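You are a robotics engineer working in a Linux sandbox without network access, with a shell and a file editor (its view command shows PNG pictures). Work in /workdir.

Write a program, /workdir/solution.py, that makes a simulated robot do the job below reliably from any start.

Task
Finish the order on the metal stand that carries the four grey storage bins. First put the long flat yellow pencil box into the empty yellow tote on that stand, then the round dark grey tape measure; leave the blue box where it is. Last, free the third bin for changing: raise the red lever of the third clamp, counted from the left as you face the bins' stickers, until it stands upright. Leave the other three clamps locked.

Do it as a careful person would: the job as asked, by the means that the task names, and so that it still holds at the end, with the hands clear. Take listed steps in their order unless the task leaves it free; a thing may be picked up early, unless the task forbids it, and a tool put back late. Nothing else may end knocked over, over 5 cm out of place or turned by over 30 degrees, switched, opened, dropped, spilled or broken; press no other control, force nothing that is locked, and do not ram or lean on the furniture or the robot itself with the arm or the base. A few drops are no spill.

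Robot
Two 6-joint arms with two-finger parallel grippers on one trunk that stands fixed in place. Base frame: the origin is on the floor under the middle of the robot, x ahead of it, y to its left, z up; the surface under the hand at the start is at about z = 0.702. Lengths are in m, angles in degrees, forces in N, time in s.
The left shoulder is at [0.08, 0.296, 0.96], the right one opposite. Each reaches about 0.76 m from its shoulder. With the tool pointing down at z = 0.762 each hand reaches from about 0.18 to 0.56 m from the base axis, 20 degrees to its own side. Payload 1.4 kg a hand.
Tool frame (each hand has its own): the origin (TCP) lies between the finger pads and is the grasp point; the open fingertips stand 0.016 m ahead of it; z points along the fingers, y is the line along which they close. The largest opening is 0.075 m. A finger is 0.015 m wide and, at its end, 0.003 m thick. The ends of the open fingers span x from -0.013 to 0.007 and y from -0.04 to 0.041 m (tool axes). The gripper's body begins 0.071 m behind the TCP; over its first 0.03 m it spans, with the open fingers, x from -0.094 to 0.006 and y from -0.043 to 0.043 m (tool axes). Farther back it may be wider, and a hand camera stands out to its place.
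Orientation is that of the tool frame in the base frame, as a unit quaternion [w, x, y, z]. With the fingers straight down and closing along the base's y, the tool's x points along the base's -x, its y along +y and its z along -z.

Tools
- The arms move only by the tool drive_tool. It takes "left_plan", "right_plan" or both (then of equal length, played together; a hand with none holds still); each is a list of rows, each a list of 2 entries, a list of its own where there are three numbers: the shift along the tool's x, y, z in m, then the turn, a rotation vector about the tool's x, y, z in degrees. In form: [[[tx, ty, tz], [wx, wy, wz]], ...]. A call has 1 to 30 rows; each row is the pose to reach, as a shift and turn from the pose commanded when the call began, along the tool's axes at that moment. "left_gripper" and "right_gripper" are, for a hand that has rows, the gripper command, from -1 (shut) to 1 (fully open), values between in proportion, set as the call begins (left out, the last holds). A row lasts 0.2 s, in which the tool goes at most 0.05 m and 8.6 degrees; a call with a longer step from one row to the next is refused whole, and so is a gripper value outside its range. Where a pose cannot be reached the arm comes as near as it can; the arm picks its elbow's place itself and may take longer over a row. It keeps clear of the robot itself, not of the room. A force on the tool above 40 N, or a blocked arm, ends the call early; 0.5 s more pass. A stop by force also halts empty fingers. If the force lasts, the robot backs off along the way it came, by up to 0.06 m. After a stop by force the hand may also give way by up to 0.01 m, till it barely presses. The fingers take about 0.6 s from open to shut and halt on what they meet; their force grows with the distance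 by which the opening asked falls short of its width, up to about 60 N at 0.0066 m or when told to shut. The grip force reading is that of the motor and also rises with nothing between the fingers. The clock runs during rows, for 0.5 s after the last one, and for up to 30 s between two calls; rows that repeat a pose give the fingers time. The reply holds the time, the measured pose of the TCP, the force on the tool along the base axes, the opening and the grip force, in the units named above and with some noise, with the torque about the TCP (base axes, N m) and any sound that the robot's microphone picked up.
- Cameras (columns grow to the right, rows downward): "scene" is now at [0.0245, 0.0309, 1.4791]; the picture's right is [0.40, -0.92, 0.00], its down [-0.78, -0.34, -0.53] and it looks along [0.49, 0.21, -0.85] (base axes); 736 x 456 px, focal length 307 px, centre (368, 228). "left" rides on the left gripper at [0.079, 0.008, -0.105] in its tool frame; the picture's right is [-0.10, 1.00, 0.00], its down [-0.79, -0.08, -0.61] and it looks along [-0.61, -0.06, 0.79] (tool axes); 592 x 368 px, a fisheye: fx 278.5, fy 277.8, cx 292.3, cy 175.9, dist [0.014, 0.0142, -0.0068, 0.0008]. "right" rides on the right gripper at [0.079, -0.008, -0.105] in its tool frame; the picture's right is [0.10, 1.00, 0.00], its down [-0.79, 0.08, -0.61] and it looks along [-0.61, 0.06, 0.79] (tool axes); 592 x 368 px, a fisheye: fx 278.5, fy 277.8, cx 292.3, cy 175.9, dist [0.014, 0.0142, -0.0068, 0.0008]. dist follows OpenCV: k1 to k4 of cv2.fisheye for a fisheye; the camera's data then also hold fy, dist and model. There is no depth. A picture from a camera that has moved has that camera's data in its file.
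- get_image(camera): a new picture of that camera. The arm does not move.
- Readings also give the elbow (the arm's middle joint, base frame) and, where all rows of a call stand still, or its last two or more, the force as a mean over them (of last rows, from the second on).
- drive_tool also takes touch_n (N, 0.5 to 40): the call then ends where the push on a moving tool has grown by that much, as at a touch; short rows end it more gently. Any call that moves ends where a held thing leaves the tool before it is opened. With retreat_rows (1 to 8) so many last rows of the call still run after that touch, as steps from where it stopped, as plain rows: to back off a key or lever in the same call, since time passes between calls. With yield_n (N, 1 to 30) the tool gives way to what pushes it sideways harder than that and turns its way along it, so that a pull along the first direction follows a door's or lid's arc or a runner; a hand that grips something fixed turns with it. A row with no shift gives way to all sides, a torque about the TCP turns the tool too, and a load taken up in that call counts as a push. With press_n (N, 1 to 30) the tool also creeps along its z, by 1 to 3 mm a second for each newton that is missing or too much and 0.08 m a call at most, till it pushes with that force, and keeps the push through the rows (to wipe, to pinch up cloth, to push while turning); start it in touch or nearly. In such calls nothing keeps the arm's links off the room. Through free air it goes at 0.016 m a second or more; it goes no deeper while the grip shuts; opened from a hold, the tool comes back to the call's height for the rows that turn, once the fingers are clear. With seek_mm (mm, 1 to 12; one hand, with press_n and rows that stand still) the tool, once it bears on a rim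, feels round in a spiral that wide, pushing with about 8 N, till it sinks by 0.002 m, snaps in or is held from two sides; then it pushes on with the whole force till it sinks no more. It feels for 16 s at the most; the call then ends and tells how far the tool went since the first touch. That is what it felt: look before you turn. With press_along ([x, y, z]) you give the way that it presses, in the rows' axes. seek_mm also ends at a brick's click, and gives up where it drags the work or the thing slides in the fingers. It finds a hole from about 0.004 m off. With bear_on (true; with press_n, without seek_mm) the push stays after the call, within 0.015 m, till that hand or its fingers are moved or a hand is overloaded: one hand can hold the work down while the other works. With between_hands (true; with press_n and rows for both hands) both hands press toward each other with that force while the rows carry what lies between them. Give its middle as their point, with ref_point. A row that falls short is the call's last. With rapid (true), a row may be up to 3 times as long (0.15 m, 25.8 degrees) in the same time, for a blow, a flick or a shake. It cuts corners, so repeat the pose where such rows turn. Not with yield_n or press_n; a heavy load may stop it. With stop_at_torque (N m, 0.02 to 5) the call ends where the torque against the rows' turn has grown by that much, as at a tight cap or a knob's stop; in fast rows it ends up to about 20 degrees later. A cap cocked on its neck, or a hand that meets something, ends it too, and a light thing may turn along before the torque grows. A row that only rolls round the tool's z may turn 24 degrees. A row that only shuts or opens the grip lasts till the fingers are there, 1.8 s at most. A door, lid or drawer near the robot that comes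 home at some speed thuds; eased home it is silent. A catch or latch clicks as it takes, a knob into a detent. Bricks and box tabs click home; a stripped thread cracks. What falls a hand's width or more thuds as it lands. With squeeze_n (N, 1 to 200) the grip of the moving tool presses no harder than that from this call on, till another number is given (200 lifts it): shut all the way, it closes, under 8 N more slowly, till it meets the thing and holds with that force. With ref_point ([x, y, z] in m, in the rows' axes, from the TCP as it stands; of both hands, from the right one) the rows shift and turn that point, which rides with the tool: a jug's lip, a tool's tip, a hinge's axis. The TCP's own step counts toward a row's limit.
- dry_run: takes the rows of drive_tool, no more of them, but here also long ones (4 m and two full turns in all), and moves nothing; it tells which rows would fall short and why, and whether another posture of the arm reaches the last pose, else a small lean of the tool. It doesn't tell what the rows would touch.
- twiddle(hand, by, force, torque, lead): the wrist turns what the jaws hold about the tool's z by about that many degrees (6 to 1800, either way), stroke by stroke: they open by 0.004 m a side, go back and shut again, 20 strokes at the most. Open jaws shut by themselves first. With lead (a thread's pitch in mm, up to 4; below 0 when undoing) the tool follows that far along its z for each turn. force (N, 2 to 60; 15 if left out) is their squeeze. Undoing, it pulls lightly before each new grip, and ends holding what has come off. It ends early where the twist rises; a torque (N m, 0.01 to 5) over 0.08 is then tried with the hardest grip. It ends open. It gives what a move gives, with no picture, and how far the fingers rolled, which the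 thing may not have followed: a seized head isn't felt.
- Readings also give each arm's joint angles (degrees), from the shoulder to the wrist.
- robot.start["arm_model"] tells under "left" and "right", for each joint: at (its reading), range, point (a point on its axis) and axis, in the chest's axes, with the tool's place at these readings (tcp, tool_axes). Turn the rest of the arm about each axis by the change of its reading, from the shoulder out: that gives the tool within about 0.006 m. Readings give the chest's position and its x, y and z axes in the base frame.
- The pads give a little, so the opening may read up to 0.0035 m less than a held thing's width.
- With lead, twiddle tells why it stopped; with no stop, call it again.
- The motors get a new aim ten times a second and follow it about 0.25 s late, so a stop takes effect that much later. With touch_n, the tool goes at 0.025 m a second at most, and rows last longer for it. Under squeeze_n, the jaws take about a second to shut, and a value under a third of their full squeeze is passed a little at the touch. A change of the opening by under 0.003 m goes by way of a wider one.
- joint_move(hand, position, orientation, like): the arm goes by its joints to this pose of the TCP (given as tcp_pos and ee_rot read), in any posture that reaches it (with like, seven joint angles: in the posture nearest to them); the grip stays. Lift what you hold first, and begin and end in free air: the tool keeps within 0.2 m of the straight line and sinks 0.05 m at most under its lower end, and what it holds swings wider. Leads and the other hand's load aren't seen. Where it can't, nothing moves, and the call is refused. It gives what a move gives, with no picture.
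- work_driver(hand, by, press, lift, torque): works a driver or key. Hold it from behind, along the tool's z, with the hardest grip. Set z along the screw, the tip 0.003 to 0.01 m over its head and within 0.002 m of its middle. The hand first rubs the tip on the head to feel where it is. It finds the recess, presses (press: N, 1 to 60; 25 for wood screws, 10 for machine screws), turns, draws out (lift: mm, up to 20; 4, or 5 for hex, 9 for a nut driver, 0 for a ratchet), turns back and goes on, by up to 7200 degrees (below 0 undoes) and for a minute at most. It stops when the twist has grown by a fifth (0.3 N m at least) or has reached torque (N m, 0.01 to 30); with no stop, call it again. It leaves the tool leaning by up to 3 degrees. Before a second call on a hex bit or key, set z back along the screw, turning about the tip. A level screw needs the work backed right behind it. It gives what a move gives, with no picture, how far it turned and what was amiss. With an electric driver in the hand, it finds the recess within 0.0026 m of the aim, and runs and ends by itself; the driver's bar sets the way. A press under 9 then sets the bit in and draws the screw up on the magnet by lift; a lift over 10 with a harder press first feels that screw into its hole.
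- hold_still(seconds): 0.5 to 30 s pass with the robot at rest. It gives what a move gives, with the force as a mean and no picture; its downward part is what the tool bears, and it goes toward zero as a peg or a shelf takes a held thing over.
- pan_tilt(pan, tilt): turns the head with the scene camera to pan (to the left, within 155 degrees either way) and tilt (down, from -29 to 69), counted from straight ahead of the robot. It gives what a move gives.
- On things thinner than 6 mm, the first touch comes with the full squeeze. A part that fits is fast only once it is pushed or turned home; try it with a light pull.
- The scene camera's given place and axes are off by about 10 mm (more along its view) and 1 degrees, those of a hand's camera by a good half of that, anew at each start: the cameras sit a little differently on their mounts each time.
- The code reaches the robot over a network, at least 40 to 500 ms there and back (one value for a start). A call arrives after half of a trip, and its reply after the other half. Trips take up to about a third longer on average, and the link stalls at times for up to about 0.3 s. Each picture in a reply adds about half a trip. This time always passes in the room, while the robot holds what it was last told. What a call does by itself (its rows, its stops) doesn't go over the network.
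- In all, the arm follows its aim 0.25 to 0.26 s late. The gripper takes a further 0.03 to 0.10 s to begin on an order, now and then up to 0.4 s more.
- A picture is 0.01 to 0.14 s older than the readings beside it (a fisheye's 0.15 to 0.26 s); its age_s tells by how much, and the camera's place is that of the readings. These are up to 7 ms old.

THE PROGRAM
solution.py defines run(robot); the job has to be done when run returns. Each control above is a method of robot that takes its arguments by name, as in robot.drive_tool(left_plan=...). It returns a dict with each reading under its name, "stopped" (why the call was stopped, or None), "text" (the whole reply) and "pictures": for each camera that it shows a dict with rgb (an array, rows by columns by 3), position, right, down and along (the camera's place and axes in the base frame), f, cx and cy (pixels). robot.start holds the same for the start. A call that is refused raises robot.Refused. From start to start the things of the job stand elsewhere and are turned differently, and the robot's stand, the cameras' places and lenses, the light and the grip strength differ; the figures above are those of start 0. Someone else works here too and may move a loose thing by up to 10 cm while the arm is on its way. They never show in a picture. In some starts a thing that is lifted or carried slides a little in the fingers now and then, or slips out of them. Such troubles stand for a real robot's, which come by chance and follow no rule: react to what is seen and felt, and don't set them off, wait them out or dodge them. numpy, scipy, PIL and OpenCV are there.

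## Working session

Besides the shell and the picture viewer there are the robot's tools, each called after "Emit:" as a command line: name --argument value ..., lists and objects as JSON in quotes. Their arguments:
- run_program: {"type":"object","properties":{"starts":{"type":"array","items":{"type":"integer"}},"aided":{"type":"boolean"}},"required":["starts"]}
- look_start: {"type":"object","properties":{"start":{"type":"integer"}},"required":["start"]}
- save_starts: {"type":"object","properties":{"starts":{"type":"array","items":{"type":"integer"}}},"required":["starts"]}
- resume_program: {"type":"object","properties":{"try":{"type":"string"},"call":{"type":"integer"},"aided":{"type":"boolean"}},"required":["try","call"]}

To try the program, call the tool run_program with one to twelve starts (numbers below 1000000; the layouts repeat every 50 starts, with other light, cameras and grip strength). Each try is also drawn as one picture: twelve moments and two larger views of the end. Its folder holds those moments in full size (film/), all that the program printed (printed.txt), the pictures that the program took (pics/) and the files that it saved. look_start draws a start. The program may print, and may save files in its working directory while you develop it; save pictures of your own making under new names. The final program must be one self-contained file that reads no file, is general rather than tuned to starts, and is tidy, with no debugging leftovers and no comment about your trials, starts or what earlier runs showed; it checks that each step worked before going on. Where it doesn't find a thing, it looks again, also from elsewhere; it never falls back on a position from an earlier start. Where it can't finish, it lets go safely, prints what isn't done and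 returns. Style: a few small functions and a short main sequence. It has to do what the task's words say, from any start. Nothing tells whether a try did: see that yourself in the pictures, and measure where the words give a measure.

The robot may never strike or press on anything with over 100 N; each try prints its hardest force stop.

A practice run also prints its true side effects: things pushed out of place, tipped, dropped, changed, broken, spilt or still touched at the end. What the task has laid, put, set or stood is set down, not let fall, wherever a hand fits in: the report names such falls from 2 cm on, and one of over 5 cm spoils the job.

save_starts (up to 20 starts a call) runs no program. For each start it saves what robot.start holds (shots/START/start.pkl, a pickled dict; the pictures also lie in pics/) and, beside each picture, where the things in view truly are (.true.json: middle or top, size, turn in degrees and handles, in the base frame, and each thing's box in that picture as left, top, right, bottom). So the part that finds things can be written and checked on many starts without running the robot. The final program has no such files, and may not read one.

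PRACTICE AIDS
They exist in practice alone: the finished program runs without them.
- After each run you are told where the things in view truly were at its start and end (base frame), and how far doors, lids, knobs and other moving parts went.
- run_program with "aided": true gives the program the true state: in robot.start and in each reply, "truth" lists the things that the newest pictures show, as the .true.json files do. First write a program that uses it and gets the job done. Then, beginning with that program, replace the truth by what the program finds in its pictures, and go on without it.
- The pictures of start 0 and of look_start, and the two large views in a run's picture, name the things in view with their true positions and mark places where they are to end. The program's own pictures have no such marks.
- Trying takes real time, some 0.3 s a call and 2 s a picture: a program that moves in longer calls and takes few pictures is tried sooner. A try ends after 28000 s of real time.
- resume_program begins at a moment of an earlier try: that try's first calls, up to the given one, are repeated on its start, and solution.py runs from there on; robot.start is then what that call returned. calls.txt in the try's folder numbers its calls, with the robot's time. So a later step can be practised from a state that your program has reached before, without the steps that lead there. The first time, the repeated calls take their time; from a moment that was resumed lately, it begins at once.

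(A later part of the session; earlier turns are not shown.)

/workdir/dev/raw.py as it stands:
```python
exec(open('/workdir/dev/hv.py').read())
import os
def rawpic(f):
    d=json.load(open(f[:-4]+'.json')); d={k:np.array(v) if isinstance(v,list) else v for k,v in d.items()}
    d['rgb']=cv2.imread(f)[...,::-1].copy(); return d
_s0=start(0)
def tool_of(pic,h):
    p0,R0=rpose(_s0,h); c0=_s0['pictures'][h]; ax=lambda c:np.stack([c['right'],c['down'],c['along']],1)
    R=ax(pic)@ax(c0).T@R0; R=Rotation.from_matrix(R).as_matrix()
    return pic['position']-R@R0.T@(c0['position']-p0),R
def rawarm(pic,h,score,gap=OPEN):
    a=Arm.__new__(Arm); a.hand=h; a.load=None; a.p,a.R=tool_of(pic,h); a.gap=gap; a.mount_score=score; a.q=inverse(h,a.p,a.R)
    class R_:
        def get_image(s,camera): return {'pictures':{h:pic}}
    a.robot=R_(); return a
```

Emit:
run_program --starts '[350,351,353,354,355,356,357,358,359,361]'

```text
start 350: the program ran to its end; ended at 359 s after 221 calls; force stops 0; side effects: none; picture: runs/068_start350/film.png
truly, at the start (base frame, m): pencil box middle [0.628, -0.231, 0.714], turned -58.0 degrees; spare tote middle [0.535, 0.202, 0.822], turned -147.0 degrees; tape measure middle [0.469, -0.118, 0.735], turned -21.0 degrees; third clamp lever middle [0.69, -0.122, 0.743], turned to -0.0 degrees (shut 0.0, open 100.0); stationery box middle [0.52, -0.388, 0.724], turned -90.0 degrees; fourth clamp lever middle [0.69, -0.606, 0.743], turned to -0.0 degrees (shut 0.0, open 100.0)
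truly, at the end (base frame, m): pencil box middle [0.532, 0.174, 0.718], turned 142.0 degrees; spare tote middle [0.535, 0.202, 0.822], turned -147.0 degrees; tape measure middle [0.527, 0.296, 0.739], turned -83.0 degrees; third clamp lever middle [0.773, -0.122, 0.787], turned to 99.3 degrees (shut 0.0, open 100.0)
truly, parts that move: third clamp lever turns from 0 (shut) to 100 (open) degrees: -0 at the start, -0 to 99.3 on the way, 99.3 at the end; fourth clamp lever turns from 0 (shut) to 100 (open) degrees: -0 at the start, -0 to -0 on the way, -0 at the end; third clamp plunger slides from -1 (shut) to 24 (open) mm: 0.4 at the start, 0.4 to 21.8 on the way, 21.8 at the end; third clamp tip slides from 0 (shut) to 5 (open) mm: 2 at the start, -0 to 2 on the way, -0 at the end; fourth clamp plunger slides from -1 (shut) to 24 (open) mm: 0.4 at the start, 0.4 to 0.4 on the way, 0.4 at the end; fourth clamp tip slides from 0 (shut) to 5 (open) mm: 2 at the start, 2 to 2 on the way, 2 at the end; second clamp plunger slides from -1 (shut) to 24 (open) mm: 0.4 at the start, 0.4 to 0.4 on the way, 0.4 at the end; second clamp tip slides from 0 (shut) to 5 (open) mm: 2 at the start, 2 to 2 on the way, 2 at the end
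The job is done.

start 351: the program ran to its end; ended at 239 s after 155 calls; force stops 0; side effects: none; picture: runs/068_start351/film.png
truly, at the start (base frame, m): pencil box middle [0.551, -0.14, 0.714], turned -160.0 degrees; spare tote middle [0.543, 0.207, 0.822], turned 100.0 degrees; tape measure middle [0.396, -0.074, 0.735], turned 113.0 degrees; third clamp lever middle [0.64, -0.022, 0.743], turned to -0.0 degrees (shut 0.0, open 100.0); stationery box middle [0.511, -0.32, 0.724], turned -90.0 degrees; fourth clamp lever middle [0.64, -0.506, 0.743], turned to -0.0 degrees (shut 0.0, open 100.0)
truly, at the end (base frame, m): pencil box middle [0.562, 0.225, 0.718], turned 175.0 degrees; spare tote middle [0.543, 0.207, 0.822], turned 100.0 degrees; tape measure middle [0.524, 0.16, 0.739], turned -154.0 degrees; third clamp lever middle [0.723, -0.022, 0.788], turned to 99.1 degrees (shut 0.0, open 100.0)
truly, parts that move: third clamp lever turns from 0 (shut) to 100 (open) degrees: -0 at the start, -0 to 99.1 on the way, 99.1 at the end; fourth clamp lever turns from 0 (shut) to 100 (open) degrees: -0 at the start, -0 to -0 on the way, -0 at the end; third clamp tip slides from 0 (shut) to 5 (open) mm: 2 at the start, -0 to 2 on the way, -0 at the end; fourth clamp plunger slides from -1 (shut) to 24 (open) mm: 0.4 at the start, 0.4 to 0.4 on the way, 0.4 at the end; fourth clamp tip slides from 0 (shut) to 5 (open) mm: 2 at the start, 2 to 2 on the way, 2 at the end; third clamp plunger slides from -1 (shut) to 24 (open) mm: 0.4 at the start, 0.4 to 21.7 on the way, 21.7 at the end; second clamp lever turns from 0 (shut) to 100 (open) degrees: -0 at the start, -0 to -0 on the way, -0 at the end
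The job is done.

start 353: the program ran to its end; ended at 278 s after 134 calls; force stops 0; side effects: none; picture: runs/068_start353/film.png
truly, at the start (base frame, m): pencil box middle [0.431, -0.2, 0.714], turned -5.0 degrees; spare tote middle [0.522, 0.158, 0.822], turned 5.0 degrees; tape measure middle [0.304, -0.044, 0.735], turned -144.0 degrees; third clamp lever middle [0.59, -0.072, 0.743], turned to -0.0 degrees (shut 0.0, open 100.0); stationery box middle [0.453, -0.37, 0.724], turned -90.0 degrees; second clamp lever middle [0.59, 0.404, 0.743], turned to -0.0 degrees (shut 0.0, open 100.0); fourth clamp lever middle [0.59, -0.556, 0.743], turned to -0.0 degrees (shut 0.0, open 100.0); second clamp plunger middle [0.697, 0.404, 0.73], slid to 0.0004 (shut -0.001, open 0.024); second clamp tip middle [0.741, 0.404, 0.73], slid to 0.002 (shut 0.0, open 0.005); third clamp plunger middle [0.697, -0.072, 0.73], slid to 0.0004 (shut -0.001, open 0.024); third clamp tip middle [0.741, -0.072, 0.73], slid to 0.002 (shut 0.0, open 0.005)
truly, at the end (base frame, m): pencil box middle [0.506, 0.134, 0.718], turned -69.0 degrees; spare tote middle [0.522, 0.158, 0.822], turned 5.0 degrees; tape measure middle [0.558, 0.21, 0.739], turned -113.0 degrees; third clamp lever middle [0.673, -0.072, 0.787], turned to 99.3 degrees (shut 0.0, open 100.0)
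truly, parts that move: third clamp lever turns from 0 (shut) to 100 (open) degrees: -0 at the start, -0 to 99.3 on the way, 99.3 at the end; second clamp lever turns from 0 (shut) to 100 (open) degrees: -0 at the start, -0 to -0 on the way, -0 at the end; fourth clamp lever turns from 0 (shut) to 100 (open) degrees: -0 at the start, -0 to -0 on the way, -0 at the end; second clamp plunger slides from -1 (shut) to 24 (open) mm: 0.4 at the start, 0.4 to 0.4 on the way, 0.4 at the end; second clamp tip slides from 0 (shut) to 5 (open) mm: 2 at the start, 2 to 2 on the way, 2 at the end; third clamp plunger slides from -1 (shut) to 24 (open) mm: 0.4 at the start, 0.4 to 21.8 on the way, 21.8 at the end; third clamp tip slides from 0 (shut) to 5 (open) mm: 2 at the start, -0 to 2 on the way, -0 at the end; fourth clamp plunger slides from -1 (shut) to 24 (open) mm: 0.4 at the start, 0.4 to 0.4 on the way, 0.4 at the end
Setback: the pencil box slipped out of the fingers
The job is done.

start 354: the program ran to its end; ended at 174 s after 114 calls; force stops 0; side effects: none; picture: runs/068_start354/film.png
truly, at the start (base frame, m): pencil box middle [0.529, -0.245, 0.714], turned -174.0 degrees; spare tote middle [0.523, 0.088, 0.822], turned 85.0 degrees; tape measure middle [0.484, -0.12, 0.735], turned -159.0 degrees; third clamp lever middle [0.69, -0.072, 0.743], turned to -0.0 degrees (shut 0.0, open 100.0); stationery box middle [0.52, -0.418, 0.724], turned -90.0 degrees; second clamp lever middle [0.69, 0.404, 0.743], turned to -0.0 degrees (shut 0.0, open 100.0); fourth clamp lever middle [0.69, -0.556, 0.743], turned to -0.0 degrees (shut 0.0, open 100.0); second clamp plunger middle [0.797, 0.404, 0.73], slid to 0.0004 (shut -0.001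, open 0.024)
truly, at the end (base frame, m): pencil box middle [0.494, 0.091, 0.718], turned -156.0 degrees; spare tote middle [0.523, 0.088, 0.822], turned 85.0 degrees; tape measure middle [0.427, 0.149, 0.739], turned -50.0 degrees; third clamp lever middle [0.773, -0.072, 0.788], turned to 99.0 degrees (shut 0.0, open 100.0)
truly, parts that move: third clamp lever turns from 0 (shut) to 100 (open) degrees: -0 at the start, -0 to 99 on the way, 99 at the end; second clamp lever turns from 0 (shut) to 100 (open) degrees: -0 at the start, -0 to -0 on the way, -0 at the end; fourth clamp lever turns from 0 (shut) to 100 (open) degrees: -0 at the start, -0 to -0 on the way, -0 at the end; second clamp plunger slides from -1 (shut) to 24 (open) mm: 0.4 at the start, 0.4 to 0.4 on the way, 0.4 at the end; third clamp tip slides from 0 (shut) to 5 (open) mm: 2 at the start, -0 to 2 on the way, -0 at the end; fourth clamp plunger slides from -1 (shut) to 24 (open) mm: 0.4 at the start, 0.4 to 0.4 on the way, 0.4 at the end; fourth clamp tip slides from 0 (shut) to 5 (open) mm: 2 at the start, 2 to 2 on the way, 2 at the end; second clamp tip slides from 0 (shut) to 5 (open) mm: 2 at the start, 2 to 2 on the way, 2 at the end
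The job is done.

start 355: the program ran to its end; ended at 255 s after 149 calls; force stops 0; side effects: none; picture: runs/068_start355/film.png
truly, at the start (base frame, m): pencil box middle [0.568, -0.192, 0.714], turned 160.0 degrees; spare tote middle [0.542, 0.342, 0.822], turned 67.0 degrees; tape measure middle [0.437, -0.052, 0.735], turned -170.0 degrees; third clamp lever middle [0.64, -0.022, 0.743], turned to -0.0 degrees (shut 0.0, open 100.0); stationery box middle [0.51, -0.32, 0.724], turned -90.0 degrees; fourth clamp lever middle [0.64, -0.506, 0.743], turned to -0.0 degrees (shut 0.0, open 100.0); fourth clamp plunger middle [0.747, -0.506, 0.73], slid to 0.0004 (shut -0.001, open 0.024); third clamp plunger middle [0.747, -0.022, 0.73], slid to 0.0004 (shut -0.001, open 0.024)
truly, at the end (base frame, m): pencil box middle [0.539, 0.327, 0.718], turned 170.0 degrees; spare tote middle [0.542, 0.342, 0.822], turned 67.0 degrees; tape measure middle [0.492, 0.412, 0.739], turned -56.0 degrees; third clamp lever middle [0.723, -0.022, 0.788], turned to 99.1 degrees (shut 0.0, open 100.0)
truly, parts that move: third clamp lever turns from 0 (shut) to 100 (open) degrees: -0 at the start, -0 to 99.1 on the way, 99.1 at the end; fourth clamp lever turns from 0 (shut) to 100 (open) degrees: -0 at the start, -0 to -0 on the way, -0 at the end; fourth clamp plunger slides from -1 (shut) to 24 (open) mm: 0.4 at the start, 0.4 to 0.4 on the way, 0.4 at the end; third clamp plunger slides from -1 (shut) to 24 (open) mm: 0.4 at the start, 0.4 to 21.7 on the way, 21.7 at the end; third clamp tip slides from 0 (shut) to 5 (open) mm: 2 at the start, -0 to 2 on the way, -0 at the end; fourth clamp tip slides from 0 (shut) to 5 (open) mm: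 2 at the start, 2 to 2 on the way, 2 at the end
The job is done.

start 356: the program ran to its end; ended at 270 s after 179 calls; force stops 0; side effects: none; picture: runs/068_start356/film.png
truly, at the start (base frame, m): pencil box middle [0.585, -0.074, 0.714], turned -67.0 degrees; spare tote middle [0.51, 0.178, 0.822], turned 93.0 degrees; tape measure middle [0.354, -0.011, 0.735], turned -44.0 degrees; third clamp lever middle [0.64, -0.022, 0.743], turned to -0.0 degrees (shut 0.0, open 100.0); stationery box middle [0.47, -0.286, 0.724], turned -90.0 degrees; fourth clamp lever middle [0.64, -0.506, 0.743], turned to -0.0 degrees (shut 0.0, open 100.0)
truly, at the end (base frame, m): pencil box middle [0.536, 0.192, 0.718], turned -12.0 degrees; spare tote middle [0.51, 0.178, 0.822], turned 93.0 degrees; tape measure middle [0.468, 0.128, 0.739], turned 18.0 degrees; third clamp lever middle [0.723, -0.022, 0.787], turned to 99.2 degrees (shut 0.0, open 100.0)
truly, parts that move: third clamp lever turns from 0 (shut) to 100 (open) degrees: -0 at the start, -0 to 99.2 on the way, 99.2 at the end; fourth clamp lever turns from 0 (shut) to 100 (open) degrees: -0 at the start, -0 to -0 on the way, -0 at the end; third clamp plunger slides from -1 (shut) to 24 (open) mm: 0.4 at the start, 0.4 to 21.7 on the way, 21.7 at the end; third clamp tip slides from 0 (shut) to 5 (open) mm: 2 at the start, -0 to 2 on the way, -0 at the end; second clamp lever turns from 0 (shut) to 100 (open) degrees: -0 at the start, -0 to -0 on the way, -0 at the end; second clamp plunger slides from -1 (shut) to 24 (open) mm: 0.4 at the start, 0.4 to 0.4 on the way, 0.4 at the end; second clamp tip slides from 0 (shut) to 5 (open) mm: 2 at the start, 2 to 2 on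 the way, 2 at the end
Setback: the fingers did not get round the pencil box
The job is done.

start 357: the program ran to its end; ended at 283 s after 147 calls; force stops 0; side effects: none; picture: runs/068_start357/film.png
truly, at the start (base frame, m): pencil box middle [0.487, -0.16, 0.714], turned 55.0 degrees; spare tote middle [0.454, 0.273, 0.822], turned -2.0 degrees; tape measure middle [0.447, -0.024, 0.735], turned 153.0 degrees; third clamp lever middle [0.59, -0.022, 0.743], turned to -0.0 degrees (shut 0.0, open 100.0); stationery box middle [0.502, -0.32, 0.724], turned -90.0 degrees; fourth clamp lever middle [0.59, -0.506, 0.743], turned to -0.0 degrees (shut 0.0, open 100.0); third clamp plunger middle [0.697, -0.022, 0.73], slid to 0.0004 (shut -0.001, open 0.024)
truly, at the end (base frame, m): pencil box middle [0.468, 0.302, 0.718], turned 103.0 degrees; spare tote middle [0.454, 0.273, 0.822], turned -2.0 degrees; tape measure middle [0.421, 0.202, 0.739], turned 96.0 degrees; third clamp lever middle [0.673, -0.022, 0.788], turned to 99.1 degrees (shut 0.0, open 100.0)
truly, parts that move: third clamp lever turns from 0 (shut) to 100 (open) degrees: -0 at the start, -0 to 99.1 on the way, 99.1 at the end; fourth clamp lever turns from 0 (shut) to 100 (open) degrees: -0 at the start, -0 to -0 on the way, -0 at the end; third clamp plunger slides from -1 (shut) to 24 (open) mm: 0.4 at the start, 0.4 to 21.7 on the way, 21.7 at the end; third clamp tip slides from 0 (shut) to 5 (open) mm: 2 at the start, -0 to 2 on the way, -0 at the end; fourth clamp plunger slides from -1 (shut) to 24 (open) mm: 0.4 at the start, 0.4 to 0.4 on the way, 0.4 at the end; fourth clamp tip slides from 0 (shut) to 5 (open) mm: 2 at the start, 2 to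 2 on the way, 2 at the end
Setback: the tape measure slipped out of the fingers
The job is done.

start 358: the program ran to its end; ended at 281 s after 186 calls; force stops 0; side effects: none; picture: runs/068_start358/film.png
truly, at the start (base frame, m): pencil box middle [0.545, -0.143, 0.714], turned 90.0 degrees; spare tote middle [0.484, 0.24, 0.822], turned -50.0 degrees; tape measure middle [0.439, -0.058, 0.735], turned -95.0 degrees; third clamp lever middle [0.64, -0.072, 0.743], turned to -0.0 degrees (shut 0.0, open 100.0); stationery box middle [0.47, -0.313, 0.724], turned -90.0 degrees; second clamp plunger middle [0.747, 0.404, 0.73], slid to 0.0004 (shut -0.001, open 0.024); second clamp tip middle [0.791, 0.404, 0.73], slid to 0.002 (shut 0.0, open 0.005); fourth clamp lever middle [0.64, -0.556, 0.743], turned to -0.0 degrees (shut 0.0, open 100.0); third clamp plunger middle [0.747, -0.072, 0.73], slid to 0.0004 (shut -0.001, open 0.024)
truly, at the end (base frame, m): pencil box middle [0.478, 0.27, 0.718], turned -159.0 degrees; spare tote middle [0.484, 0.239, 0.822], turned -50.0 degrees; tape measure middle [0.47, 0.177, 0.739], turned 69.0 degrees; third clamp lever middle [0.723, -0.072, 0.787], turned to 99.2 degrees (shut 0.0, open 100.0)
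truly, parts that move: third clamp lever turns from 0 (shut) to 100 (open) degrees: -0 at the start, -0 to 99.2 on the way, 99.2 at the end; second clamp plunger slides from -1 (shut) to 24 (open) mm: 0.4 at the start, 0.4 to 0.4 on the way, 0.4 at the end; second clamp tip slides from 0 (shut) to 5 (open) mm: 2 at the start, 2 to 2 on the way, 2 at the end; fourth clamp lever turns from 0 (shut) to 100 (open) degrees: -0 at the start, -0 to -0 on the way, -0 at the end; third clamp plunger slides from -1 (shut) to 24 (open) mm: 0.4 at the start, 0.4 to 21.7 on the way, 21.7 at the end; third clamp tip slides from 0 (shut) to 5 (open) mm: 2 at the start, -0 to 2 on the way, -0 at the end
The job is done.

start 359: the program ran to its end; ended at 243 s after 161 calls; force stops 0; side effects: none; picture: runs/068_start359/film.png
truly, at the start (base frame, m): pencil box middle [0.53, -0.188, 0.714], turned -164.0 degrees; spare tote middle [0.476, 0.196, 0.822], turned -17.0 degrees; tape measure middle [0.37, -0.126, 0.735], turned -132.0 degrees; third clamp lever middle [0.59, -0.072, 0.743], turned to -0.0 degrees (shut 0.0, open 100.0); stationery box middle [0.473, -0.37, 0.724], turned -90.0 degrees; fourth clamp lever middle [0.59, -0.556, 0.743], turned to -0.0 degrees (shut 0.0, open 100.0); third clamp plunger middle [0.697, -0.072, 0.73], slid to 0.0004 (shut -0.001, open 0.024); fourth clamp plunger middle [0.697, -0.556, 0.73], slid to 0.0004 (shut -0.001, open 0.024); third clamp tip middle [0.741, -0.072, 0.73], slid to 0.002 (shut 0.0, open 0.005)
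truly, at the end (base frame, m): pencil box middle [0.481, 0.187, 0.718], turned -127.0 degrees; spare tote middle [0.476, 0.196, 0.822], turned -17.0 degrees; tape measure middle [0.466, 0.278, 0.739], turned 68.0 degrees; third clamp lever middle [0.673, -0.072, 0.787], turned to 99.3 degrees (shut 0.0, open 100.0)
truly, parts that move: third clamp lever turns from 0 (shut) to 100 (open) degrees: -0 at the start, -0 to 99.3 on the way, 99.3 at the end; fourth clamp lever turns from 0 (shut) to 100 (open) degrees: -0 at the start, -0 to -0 on the way, -0 at the end; third clamp plunger slides from -1 (shut) to 24 (open) mm: 0.4 at the start, 0.4 to 21.8 on the way, 21.8 at the end; fourth clamp plunger slides from -1 (shut) to 24 (open) mm: 0.4 at the start, 0.4 to 0.4 on the way, 0.4 at the end; third clamp tip slides from 0 (shut) to 5 (open) mm: 2 at the start, -0 to 2 on the way, -0 at the end; fourth clamp tip slides from 0 (shut) to 5 (open) mm: 2 at the start, 2 to 2 on the way, 2 at the end
The job is done.

start 361: the program ran to its end; ended at 325 s after 192 calls; force stops 0; side effects: none; picture: runs/068_start361/film.png
truly, at the start (base frame, m): pencil box middle [0.557, -0.208, 0.714], turned -96.0 degrees; spare tote middle [0.551, 0.175, 0.822], turned 54.0 degrees; tape measure middle [0.447, -0.138, 0.735], turned 167.0 degrees; third clamp lever middle [0.64, -0.072, 0.743], turned to -0.0 degrees (shut 0.0, open 100.0); stationery box middle [0.555, -0.37, 0.724], turned -90.0 degrees; second clamp lever middle [0.64, 0.404, 0.743], turned to -0.0 degrees (shut 0.0, open 100.0); fourth clamp lever middle [0.64, -0.556, 0.743], turned to -0.0 degrees (shut 0.0, open 100.0); third clamp plunger middle [0.747, -0.072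, 0.73], slid to 0.0004 (shut -0.001, open 0.024)
truly, at the end (base frame, m): pencil box middle [0.555, 0.147, 0.718], turned -18.0 degrees; spare tote middle [0.551, 0.175, 0.822], turned 54.0 degrees; tape measure middle [0.489, 0.271, 0.739], turned -79.0 degrees; third clamp lever middle [0.723, -0.072, 0.787], turned to 99.3 degrees (shut 0.0, open 100.0)
truly, parts that move: third clamp lever turns from 0 (shut) to 100 (open) degrees: -0 at the start, -0 to 99.3 on the way, 99.3 at the end; second clamp lever turns from 0 (shut) to 100 (open) degrees: -0 at the start, -0 to -0 on the way, -0 at the end; fourth clamp lever turns from 0 (shut) to 100 (open) degrees: -0 at the start, -0 to -0 on the way, -0 at the end; third clamp plunger slides from -1 (shut) to 24 (open) mm: 0.4 at the start, 0.4 to 21.8 on the way, 21.8 at the end; third clamp tip slides from 0 (shut) to 5 (open) mm: 2 at the start, -0 to 2 on the way, -0 at the end; fourth clamp plunger slides from -1 (shut) to 24 (open) mm: 0.4 at the start, 0.4 to 0.4 on the way, 0.4 at the end; fourth clamp tip slides from 0 (shut) to 5 (open) mm: 2 at the start, 2 to 2 on the way, 2 at the end; second clamp plunger slides from -1 (shut) to 24 (open) mm: 0.4 at the start, 0.4 to 0.4 on the way, 0.4 at the end
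The job is done.
```

Emit:
run_program --starts '[362,363,364,365,366,367,368,370,371,372]'

```text
start 362: the program ran to its end; ended at 375 s after 247 calls; force stops 0; side effects: none; picture: runs/069_start362/film.png
truly, at the start (base frame, m): pencil box middle [0.549, -0.241, 0.714], turned -156.0 degrees; spare tote middle [0.533, 0.21, 0.822], turned 163.0 degrees; tape measure middle [0.469, -0.112, 0.735], turned 72.0 degrees; third clamp lever middle [0.69, -0.072, 0.743], turned to -0.0 degrees (shut 0.0, open 100.0); stationery box middle [0.47, -0.37, 0.724], turned -90.0 degrees; fourth clamp lever middle [0.69, -0.556, 0.743], turned to -0.0 degrees (shut 0.0, open 100.0)
truly, at the end (base frame, m): pencil box middle [0.549, 0.227, 0.718], turned -123.0 degrees; spare tote middle [0.533, 0.21, 0.822], turned 163.0 degrees; tape measure middle [0.528, 0.319, 0.739], turned 72.0 degrees; third clamp lever middle [0.773, -0.072, 0.787], turned to 99.2 degrees (shut 0.0, open 100.0)
truly, parts that move: third clamp lever turns from 0 (shut) to 100 (open) degrees: -0 at the start, -0 to 99.2 on the way, 99.2 at the end; fourth clamp lever turns from 0 (shut) to 100 (open) degrees: -0 at the start, -0 to -0 on the way, -0 at the end; third clamp plunger slides from -1 (shut) to 24 (open) mm: 0.4 at the start, 0.4 to 21.7 on the way, 21.7 at the end; third clamp tip slides from 0 (shut) to 5 (open) mm: 2 at the start, -0 to 2 on the way, -0 at the end; fourth clamp plunger slides from -1 (shut) to 24 (open) mm: 0.4 at the start, 0.4 to 0.4 on the way, 0.4 at the end; fourth clamp tip slides from 0 (shut) to 5 (open) mm: 2 at the start, 2 to 2 on the way, 2 at the end
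Setback: the pencil box slipped out of the fingers
The job is done.

start 363: the program ran to its end; ended at 278 s after 149 calls; force stops 0; side effects: none; picture: runs/069_start363/film.png
truly, at the start (base frame, m): pencil box middle [0.524, -0.172, 0.714], turned -162.0 degrees; spare tote middle [0.527, 0.299, 0.822], turned 57.0 degrees; tape measure middle [0.394, -0.057, 0.735], turned -70.0 degrees; third clamp lever middle [0.64, -0.072, 0.743], turned to -0.0 degrees (shut 0.0, open 100.0); stationery box middle [0.47, -0.315, 0.724], turned -90.0 degrees; fourth clamp lever middle [0.64, -0.556, 0.743], turned to -0.0 degrees (shut 0.0, open 100.0); third clamp plunger middle [0.747, -0.072, 0.73], slid to 0.0004 (shut -0.001, open 0.024)
truly, at the end (base frame, m): pencil box middle [0.544, 0.269, 0.718], turned 159.0 degrees; spare tote middle [0.527, 0.299, 0.822], turned 57.0 degrees; tape measure middle [0.533, 0.346, 0.739], turned -51.0 degrees; third clamp lever middle [0.723, -0.072, 0.787], turned to 99.2 degrees (shut 0.0, open 100.0)
truly, parts that move: third clamp lever turns from 0 (shut) to 100 (open) degrees: -0 at the start, -0 to 99.2 on the way, 99.2 at the end; fourth clamp lever turns from 0 (shut) to 100 (open) degrees: -0 at the start, -0 to -0 on the way, -0 at the end; third clamp plunger slides from -1 (shut) to 24 (open) mm: 0.4 at the start, 0.4 to 21.7 on the way, 21.7 at the end; third clamp tip slides from 0 (shut) to 5 (open) mm: 2 at the start, -0 to 2 on the way, -0 at the end; fourth clamp plunger slides from -1 (shut) to 24 (open) mm: 0.4 at the start, 0.4 to 0.4 on the way, 0.4 at the end
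The job is done.

start 364: the program ran to its end; ended at 253 s after 150 calls; force stops 0; side effects: none; picture: runs/069_start364/film.png
truly, at the start (base frame, m): pencil box middle [0.58, -0.236, 0.714], turned -102.0 degrees; spare tote middle [0.473, 0.222, 0.822], turned 26.0 degrees; tape measure middle [0.366, -0.082, 0.735], turned -166.0 degrees; third clamp lever middle [0.64, -0.022, 0.743], turned to -0.0 degrees (shut 0.0, open 100.0); stationery box middle [0.47, -0.404, 0.724], turned -90.0 degrees; fourth clamp lever middle [0.64, -0.506, 0.743], turned to -0.0 degrees (shut 0.0, open 100.0); second clamp tip middle [0.791, 0.454, 0.73], slid to 0.002 (shut 0.0, open 0.005)
truly, at the end (base frame, m): pencil box middle [0.476, 0.19, 0.718], turned -52.0 degrees; spare tote middle [0.473, 0.222, 0.822], turned 26.0 degrees; tape measure middle [0.48, 0.302, 0.739], turned -97.0 degrees; third clamp lever middle [0.723, -0.022, 0.788], turned to 99.1 degrees (shut 0.0, open 100.0)
truly, parts that move: third clamp lever turns from 0 (shut) to 100 (open) degrees: -0 at the start, -0 to 99.1 on the way, 99.1 at the end; fourth clamp lever turns from 0 (shut) to 100 (open) degrees: -0 at the start, -0 to -0 on the way, -0 at the end; second clamp tip slides from 0 (shut) to 5 (open) mm: 2 at the start, 2 to 2 on the way, 2 at the end; third clamp plunger slides from -1 (shut) to 24 (open) mm: 0.4 at the start, 0.4 to 21.7 on the way, 21.7 at the end; third clamp tip slides from 0 (shut) to 5 (open) mm: 2 at the start, -0 to 2 on the way, -0 at the end; fourth clamp plunger slides from -1 (shut) to 24 (open) mm: 0.4 at the start, 0.4 to 0.4 on the way, 0.4 at the end; fourth clamp tip slides from 0 (shut) to 5 (open) mm: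 2 at the start, 2 to 2 on the way, 2 at the end
The job is done.

start 365: the program ran to its end; ended at 225 s after 139 calls; force stops 0; side effects: none; picture: runs/069_start365/film.png
truly, at the start (base frame, m): pencil box middle [0.443, -0.25, 0.714], turned -110.0 degrees; spare tote middle [0.514, 0.226, 0.822], turned -107.0 degrees; tape measure middle [0.503, -0.08, 0.735], turned -171.0 degrees; third clamp lever middle [0.64, -0.072, 0.743], turned to -0.0 degrees (shut 0.0, open 100.0); stationery box middle [0.555, -0.37, 0.724], turned -90.0 degrees; fourth clamp lever middle [0.64, -0.556, 0.743], turned to -0.0 degrees (shut 0.0, open 100.0); third clamp plunger middle [0.747, -0.072, 0.73], slid to 0.0004 (shut -0.001, open 0.024)
truly, at the end (base frame, m): pencil box middle [0.522, 0.2, 0.718], turned 178.0 degrees; spare tote middle [0.514, 0.226, 0.822], turned -107.0 degrees; tape measure middle [0.436, 0.281, 0.739], turned -32.0 degrees; third clamp lever middle [0.723, -0.072, 0.787], turned to 99.3 degrees (shut 0.0, open 100.0)
truly, parts that move: third clamp lever turns from 0 (shut) to 100 (open) degrees: -0 at the start, -0 to 99.3 on the way, 99.3 at the end; fourth clamp lever turns from 0 (shut) to 100 (open) degrees: -0 at the start, -0 to -0 on the way, -0 at the end; third clamp plunger slides from -1 (shut) to 24 (open) mm: 0.4 at the start, 0.4 to 21.8 on the way, 21.8 at the end; third clamp tip slides from 0 (shut) to 5 (open) mm: 2 at the start, -0 to 2 on the way, -0 at the end; fourth clamp plunger slides from -1 (shut) to 24 (open) mm: 0.4 at the start, 0.4 to 0.4 on the way, 0.4 at the end
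The job is done.

start 366: the program ran to its end; ended at 308 s after 184 calls; force stops 0; side effects: none; picture: runs/069_start366/film.png
truly, at the start (base frame, m): pencil box middle [0.631, -0.158, 0.714], turned -80.0 degrees; spare tote middle [0.627, 0.17, 0.822], turned -175.0 degrees; tape measure middle [0.499, -0.264, 0.735], turned 125.0 degrees; third clamp lever middle [0.69, -0.022, 0.743], turned to -0.0 degrees (shut 0.0, open 100.0); stationery box middle [0.52, -0.395, 0.724], turned -90.0 degrees; fourth clamp lever middle [0.69, -0.506, 0.743], turned to -0.0 degrees (shut 0.0, open 100.0)
truly, at the end (base frame, m): pencil box middle [0.616, 0.202, 0.718], turned -53.0 degrees; spare tote middle [0.627, 0.17, 0.822], turned -175.0 degrees; tape measure middle [0.606, 0.092, 0.739], turned 113.0 degrees; third clamp lever middle [0.773, -0.022, 0.787], turned to 99.3 degrees (shut 0.0, open 100.0)
truly, parts that move: third clamp lever turns from 0 (shut) to 100 (open) degrees: -0 at the start, -0 to 99.3 on the way, 99.3 at the end; fourth clamp lever turns from 0 (shut) to 100 (open) degrees: -0 at the start, -0 to -0 on the way, -0 at the end; third clamp tip slides from 0 (shut) to 5 (open) mm: 2 at the start, -0 to 2 on the way, -0 at the end; fourth clamp plunger slides from -1 (shut) to 24 (open) mm: 0.4 at the start, 0.4 to 0.4 on the way, 0.4 at the end; fourth clamp tip slides from 0 (shut) to 5 (open) mm: 2 at the start, 2 to 2 on the way, 2 at the end; third clamp plunger slides from -1 (shut) to 24 (open) mm: 0.4 at the start, 0.4 to 21.8 on the way, 21.8 at the end; second clamp lever turns from 0 (shut) to 100 (open) degrees: -0 at the start, -0 to -0 on the way, -0 at the end
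The job is done.

start 367: the program ran to its end; ended at 245 s after 149 calls; force stops 0; side effects: none; picture: runs/069_start367/film.png
truly, at the start (base frame, m): pencil box middle [0.511, -0.154, 0.714], turned -33.0 degrees; spare tote middle [0.533, 0.183, 0.822], turned 35.0 degrees; tape measure middle [0.343, -0.134, 0.735], turned -74.0 degrees; third clamp lever middle [0.64, -0.122, 0.743], turned to -0.0 degrees (shut 0.0, open 100.0); stationery box middle [0.434, -0.42, 0.724], turned -90.0 degrees; fourth clamp lever middle [0.64, -0.606, 0.743], turned to -0.0 degrees (shut 0.0, open 100.0); third clamp plunger middle [0.747, -0.122, 0.73], slid to 0.0004 (shut -0.001, open 0.024)
truly, at the end (base frame, m): pencil box middle [0.538, 0.149, 0.718], turned -43.0 degrees; spare tote middle [0.533, 0.183, 0.822], turned 35.0 degrees; tape measure middle [0.504, 0.269, 0.75], turned 90.0 degrees; third clamp lever middle [0.723, -0.122, 0.787], turned to 99.2 degrees (shut 0.0, open 100.0)
truly, parts that move: third clamp lever turns from 0 (shut) to 100 (open) degrees: -0 at the start, -0 to 99.2 on the way, 99.2 at the end; fourth clamp lever turns from 0 (shut) to 100 (open) degrees: -0 at the start, -0 to -0 on the way, -0 at the end; third clamp plunger slides from -1 (shut) to 24 (open) mm: 0.4 at the start, 0.4 to 21.8 on the way, 21.8 at the end; third clamp tip slides from 0 (shut) to 5 (open) mm: 2 at the start, -0 to 2 on the way, -0 at the end; fourth clamp plunger slides from -1 (shut) to 24 (open) mm: 0.4 at the start, 0.4 to 0.4 on the way, 0.4 at the end
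The job is done.

start 368: the program ran to its end; ended at 320 s after 179 calls; force stops 0; side effects: none; picture: runs/069_start368/film.png
truly, at the start (base frame, m): pencil box middle [0.474, -0.362, 0.714], turned 175.0 degrees; spare tote middle [0.53, 0.176, 0.822], turned 157.0 degrees; tape measure middle [0.5, -0.246, 0.735], turned -132.0 degrees; third clamp lever middle [0.69, -0.122, 0.743], turned to -0.0 degrees (shut 0.0, open 100.0); stationery box middle [0.52, -0.473, 0.724], turned -90.0 degrees; fourth clamp lever middle [0.69, -0.606, 0.743], turned to -0.0 degrees (shut 0.0, open 100.0)
truly, at the end (base frame, m): pencil box middle [0.525, 0.197, 0.718], turned -125.0 degrees; spare tote middle [0.53, 0.176, 0.822], turned 157.0 degrees; tape measure middle [0.53, 0.077, 0.739], turned 100.0 degrees; third clamp lever middle [0.773, -0.122, 0.788], turned to 99.1 degrees (shut 0.0, open 100.0)
truly, parts that move: third clamp lever turns from 0 (shut) to 100 (open) degrees: -0 at the start, -0 to 99.1 on the way, 99.1 at the end; fourth clamp lever turns from 0 (shut) to 100 (open) degrees: -0 at the start, -0 to -0 on the way, -0 at the end; third clamp plunger slides from -1 (shut) to 24 (open) mm: 0.4 at the start, 0.4 to 21.7 on the way, 21.7 at the end; fourth clamp plunger slides from -1 (shut) to 24 (open) mm: 0.4 at the start, 0.4 to 0.4 on the way, 0.4 at the end; third clamp tip slides from 0 (shut) to 5 (open) mm: 2 at the start, -0 to 2 on the way, -0 at the end
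The job is done.

start 370: the program ran to its end; ended at 224 s after 147 calls; force stops 0; side effects: none; picture: runs/069_start370/film.png
truly, at the start (base frame, m): pencil box middle [0.582, -0.12, 0.714], turned 86.0 degrees; spare tote middle [0.584, 0.323, 0.822], turned 80.0 degrees; tape measure middle [0.38, 0.057, 0.735], turned -139.0 degrees; third clamp lever middle [0.64, -0.022, 0.743], turned to -0.0 degrees (shut 0.0, open 100.0); stationery box middle [0.47, -0.246, 0.724], turned -90.0 degrees; fourth clamp lever middle [0.64, -0.506, 0.743], turned to -0.0 degrees (shut 0.0, open 100.0); third clamp plunger middle [0.747, -0.022, 0.73], slid to 0.0004 (shut -0.001, open 0.024); fourth clamp plunger middle [0.747, -0.506, 0.73], slid to 0.0004 (shut -0.001, open 0.024)
truly, at the end (base frame, m): pencil box middle [0.599, 0.301, 0.718], turned -172.0 degrees; spare tote middle [0.584, 0.323, 0.822], turned 80.0 degrees; tape measure middle [0.485, 0.389, 0.739], turned 127.0 degrees; third clamp lever middle [0.723, -0.022, 0.787], turned to 99.2 degrees (shut 0.0, open 100.0)
truly, parts that move: third clamp lever turns from 0 (shut) to 100 (open) degrees: -0 at the start, -0 to 99.2 on the way, 99.2 at the end; fourth clamp lever turns from 0 (shut) to 100 (open) degrees: -0 at the start, -0 to -0 on the way, -0 at the end; third clamp plunger slides from -1 (shut) to 24 (open) mm: 0.4 at the start, 0.4 to 21.7 on the way, 21.7 at the end; fourth clamp plunger slides from -1 (shut) to 24 (open) mm: 0.4 at the start, 0.4 to 0.4 on the way, 0.4 at the end; third clamp tip slides from 0 (shut) to 5 (open) mm: 2 at the start, -0 to 2 on the way, -0 at the end; fourth clamp tip slides from 0 (shut) to 5 (open) mm: 2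 at the start, 2 to 2 on the way, 2 at the end
The job is done.

start 371: the program ran to its end; ended at 369 s after 220 calls; force stops 0; side effects: none; picture: runs/069_start371/film.png
truly, at the start (base frame, m): pencil box middle [0.611, -0.2, 0.714], turned -180.0 degrees; spare tote middle [0.62, 0.143, 0.822], turned -88.0 degrees; tape measure middle [0.478, -0.103, 0.735], turned 111.0 degrees; third clamp lever middle [0.69, -0.072, 0.743], turned to -0.0 degrees (shut 0.0, open 100.0); stationery box middle [0.603, -0.37, 0.724], turned -90.0 degrees; fourth clamp lever middle [0.69, -0.556, 0.743], turned to -0.0 degrees (shut 0.0, open 100.0); second clamp lever middle [0.69, 0.404, 0.743], turned to -0.0 degrees (shut 0.0, open 100.0)
truly, at the end (base frame, m): pencil box middle [0.644, 0.154, 0.718], turned 166.0 degrees; spare tote middle [0.619, 0.142, 0.822], turned -88.0 degrees; tape measure middle [0.579, 0.084, 0.739], turned 119.0 degrees; third clamp lever middle [0.773, -0.072, 0.787], turned to 99.2 degrees (shut 0.0, open 100.0)
truly, parts that move: third clamp lever turns from 0 (shut) to 100 (open) degrees: -0 at the start, -0 to 99.2 on the way, 99.2 at the end; fourth clamp lever turns from 0 (shut) to 100 (open) degrees: -0 at the start, -0 to -0 on the way, -0 at the end; second clamp lever turns from 0 (shut) to 100 (open) degrees: -0 at the start, -0 to -0 on the way, -0 at the end; third clamp plunger slides from -1 (shut) to 24 (open) mm: 0.4 at the start, 0.4 to 21.8 on the way, 21.8 at the end; third clamp tip slides from 0 (shut) to 5 (open) mm: 2 at the start, -0 to 2 on the way, -0 at the end; fourth clamp plunger slides from -1 (shut) to 24 (open) mm: 0.4 at the start, 0.4 to 0.4 on the way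, 0.4 at the end; fourth clamp tip slides from 0 (shut) to 5 (open) mm: 2 at the start, 2 to 2 on the way, 2 at the end; second clamp plunger slides from -1 (shut) to 24 (open) mm: 0.4 at the start, 0.4 to 0.4 on the way, 0.4 at the end
The job is done.

start 372: the program ran to its end; ended at 323 s after 183 calls; force stops 0; side effects: none; picture: runs/069_start372/film.png
truly, at the start (base frame, m): pencil box middle [0.543, -0.237, 0.714], turned 24.0 degrees; spare tote middle [0.483, 0.202, 0.822], turned -148.0 degrees; tape measure middle [0.527, -0.065, 0.735], turned 146.0 degrees; third clamp lever middle [0.64, -0.072, 0.743], turned to -0.0 degrees (shut 0.0, open 100.0); stationery box middle [0.549, -0.37, 0.724], turned -90.0 degrees; fourth clamp lever middle [0.64, -0.556, 0.743], turned to -0.0 degrees (shut 0.0, open 100.0); third clamp plunger middle [0.747, -0.072, 0.73], slid to 0.0004 (shut -0.001, open 0.024)
truly, at the end (base frame, m): pencil box middle [0.508, 0.196, 0.718], turned -78.0 degrees; spare tote middle [0.483, 0.202, 0.822], turned -148.0 degrees; tape measure middle [0.415, 0.247, 0.739], turned -47.0 degrees; third clamp lever middle [0.723, -0.072, 0.788], turned to 99.1 degrees (shut 0.0, open 100.0)
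truly, parts that move: third clamp lever turns from 0 (shut) to 100 (open) degrees: -0 at the start, -0 to 99.1 on the way, 99.1 at the end; fourth clamp lever turns from 0 (shut) to 100 (open) degrees: -0 at the start, -0 to -0 on the way, -0 at the end; third clamp plunger slides from -1 (shut) to 24 (open) mm: 0.4 at the start, 0.4 to 21.7 on the way, 21.7 at the end; third clamp tip slides from 0 (shut) to 5 (open) mm: 2 at the start, -0 to 2 on the way, -0 at the end; fourth clamp plunger slides from -1 (shut) to 24 (open) mm: 0.4 at the start, 0.4 to 0.4 on the way, 0.4 at the end; fourth clamp tip slides from 0 (shut) to 5 (open) mm: 2 at the start, 2 to 2 on the way, 2 at the end
The job is done.
```

View /workdir/runs/069_start367/film.png

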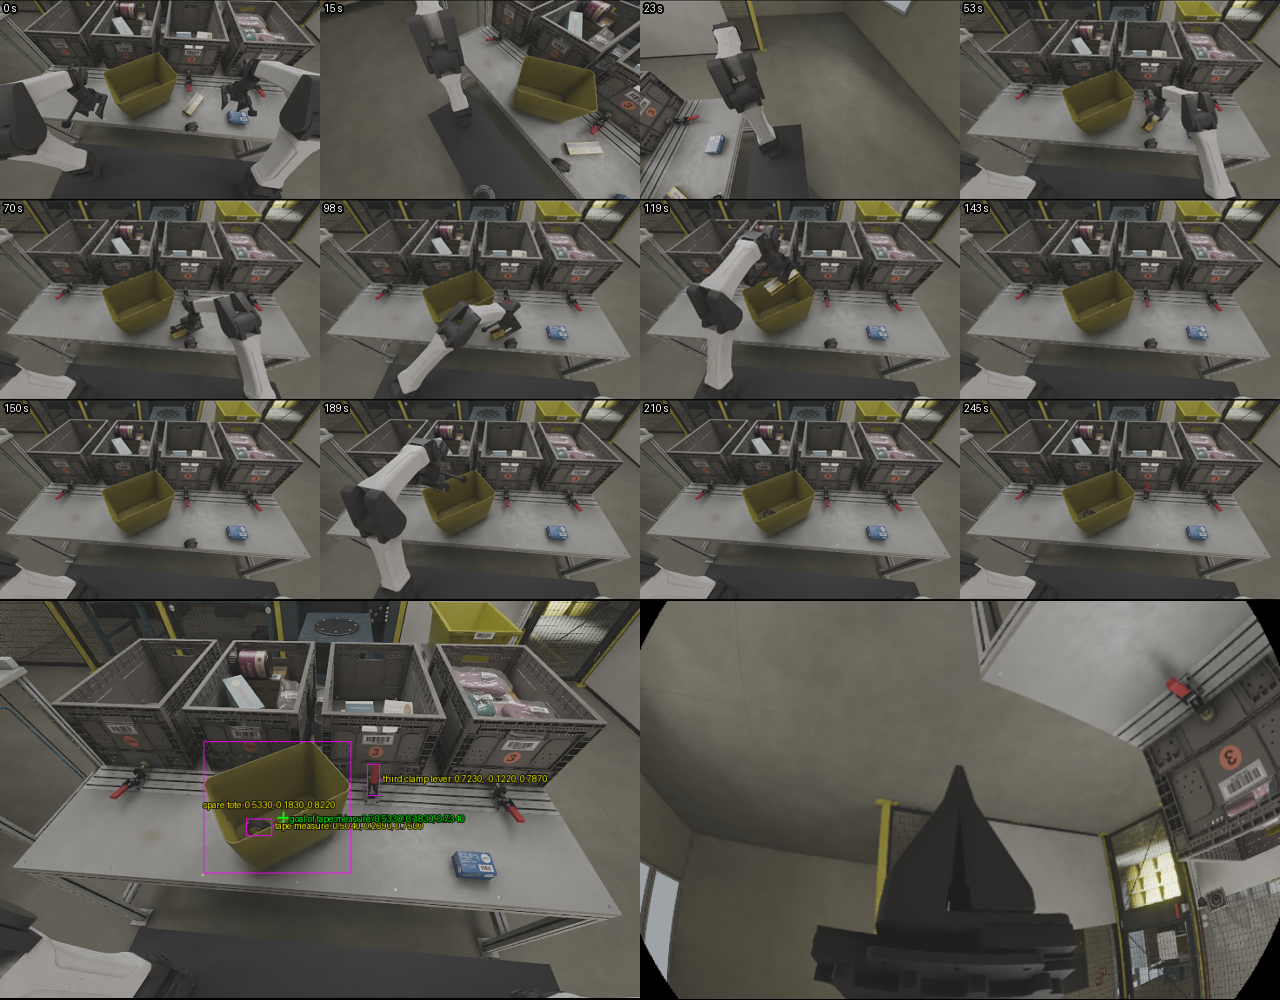

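```bash
cd /workdir && ls runs/069_start367 runs/069_start367/pics | head -120 && cat dev/t23.py && python3 dev/t23.py runs/069_start367 | tail -30
```

```text
runs/069_start367:
calls.txt
film
film.png
pics
printed.txt
solution.py

runs/069_start367/pics:
000_left.json
000_left.png
000_right.json
000_right.png
000_scene.json
000_scene.png
008_scene.json
008_scene.png
010_scene.json
010_scene.png
012_scene.json
012_scene.png
014_scene.json
014_scene.png
016_scene.json
016_scene.png
018_scene.json
018_scene.png
020_scene.json
020_scene.png
025_right.json
025_right.png
027_right.json
027_right.png
043_scene.json
043_scene.png
058_right.json
058_right.png
063_scene.json
063_scene.png
068_left.json
068_left.png
073_left.json
073_left.png
086_scene.json
086_scene.png
090_scene.json
090_scene.png
105_left.json
105_left.png
111_scene.json
111_scene.png
113_scene.json
113_scene.png
115_scene.json
115_scene.png
117_scene.json
117_scene.png
122_left.json
122_left.png
124_left.json
124_left.png
138_scene.json
138_scene.png
141_scene.json
141_scene.png
150_left.json
150_left.png
154_scene.json
154_scene.png
156_scene.json
156_scene.png
158_scene.json
158_scene.png
160_scene.json
160_scene.png
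163_right.json
163_right.png
171_right.json
171_right.png
exec(open('/workdir/dev/raw.py').read())
import sys,glob
d=sys.argv[1]+'/pics/'
fs=sorted(glob.glob(d+'*_scene.png'))
views=[View(rawpic(f)) for f in fs[1:7]]
m,stand=calibrate_head(views)
for f in fs[7:int(sys.argv[2]) if len(sys.argv)>2 else None]:
    v=View(rawpic(f),m); ts=find_things(v,stand,[TOTE,BLUE,BOX,TAPE])
    print(f[-13:-10],*[f'{n[:4]} {t.p[:2]} {np.degrees(t.yaw):.0f}{"*"*int(t.tipped)} ({t.share:.1f})' for n,t in ts.items()])
020 tote [0.53  0.181] 34 (0.7) blue [ 0.433 -0.421] -90 (0.9) penc [ 0.512 -0.155] -34 (0.7) tape [ 0.341 -0.135] -73 (0.8)
043 tote [0.53  0.181] 34 (0.7) penc [ 0.528 -0.164] -34 (0.6) tape [ 0.681 -0.233] -104 (0.5)
063 tote [0.53  0.181] 34 (0.7) blue [ 0.433 -0.421] -90 (0.9) penc [ 0.432 -0.104] -62 (0.9) tape [ 0.341 -0.134] -73 (0.8)
086 tote [0.533 0.183] 35 (0.5) blue [ 0.433 -0.421] -90 (0.9) penc [ 0.44  -0.102] -64 (0.5) tape [ 0.34  -0.134] -73 (0.8)
090 tote [0.53 0.18] 34 (0.6) blue [ 0.433 -0.421] -89 (0.9) tape [ 0.341 -0.135] -74 (0.9)
111 tote [0.53  0.181] 34 (0.7) blue [ 0.433 -0.421] -90 (0.9) tape [ 0.341 -0.135] -73 (0.8)
113 tote [0.53  0.181] 34 (0.7) blue [ 0.433 -0.421] -89 (0.9) tape [ 0.341 -0.134] -73 (0.8)
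115 tote [0.53  0.181] 34 (0.7) blue [ 0.433 -0.421] -90 (0.9) tape [ 0.341 -0.134] -74 (0.8)
117 tote [0.53  0.181] 34 (0.7) blue [ 0.433 -0.421] -90 (0.9) tape [ 0.341 -0.134] -73 (0.8)
138 tote [0.533 0.182] 34 (0.5) blue [ 0.433 -0.421] -89 (0.9) tape [ 0.4   -0.127] -39 (0.4)
141 tote [0.53 0.18] 35 (0.6) blue [ 0.433 -0.421] -90 (0.9)
154 tote [0.53  0.181] 34 (0.7) blue [ 0.433 -0.421] -90 (0.9)
156 tote [0.53  0.181] 34 (0.7) blue [ 0.433 -0.421] -90 (0.9)
158 tote [0.53  0.181] 34 (0.7) blue [ 0.433 -0.421] 90 (0.9)
160 tote [0.53  0.181] 34 (0.7) blue [ 0.433 -0.421] -90 (0.9)
```

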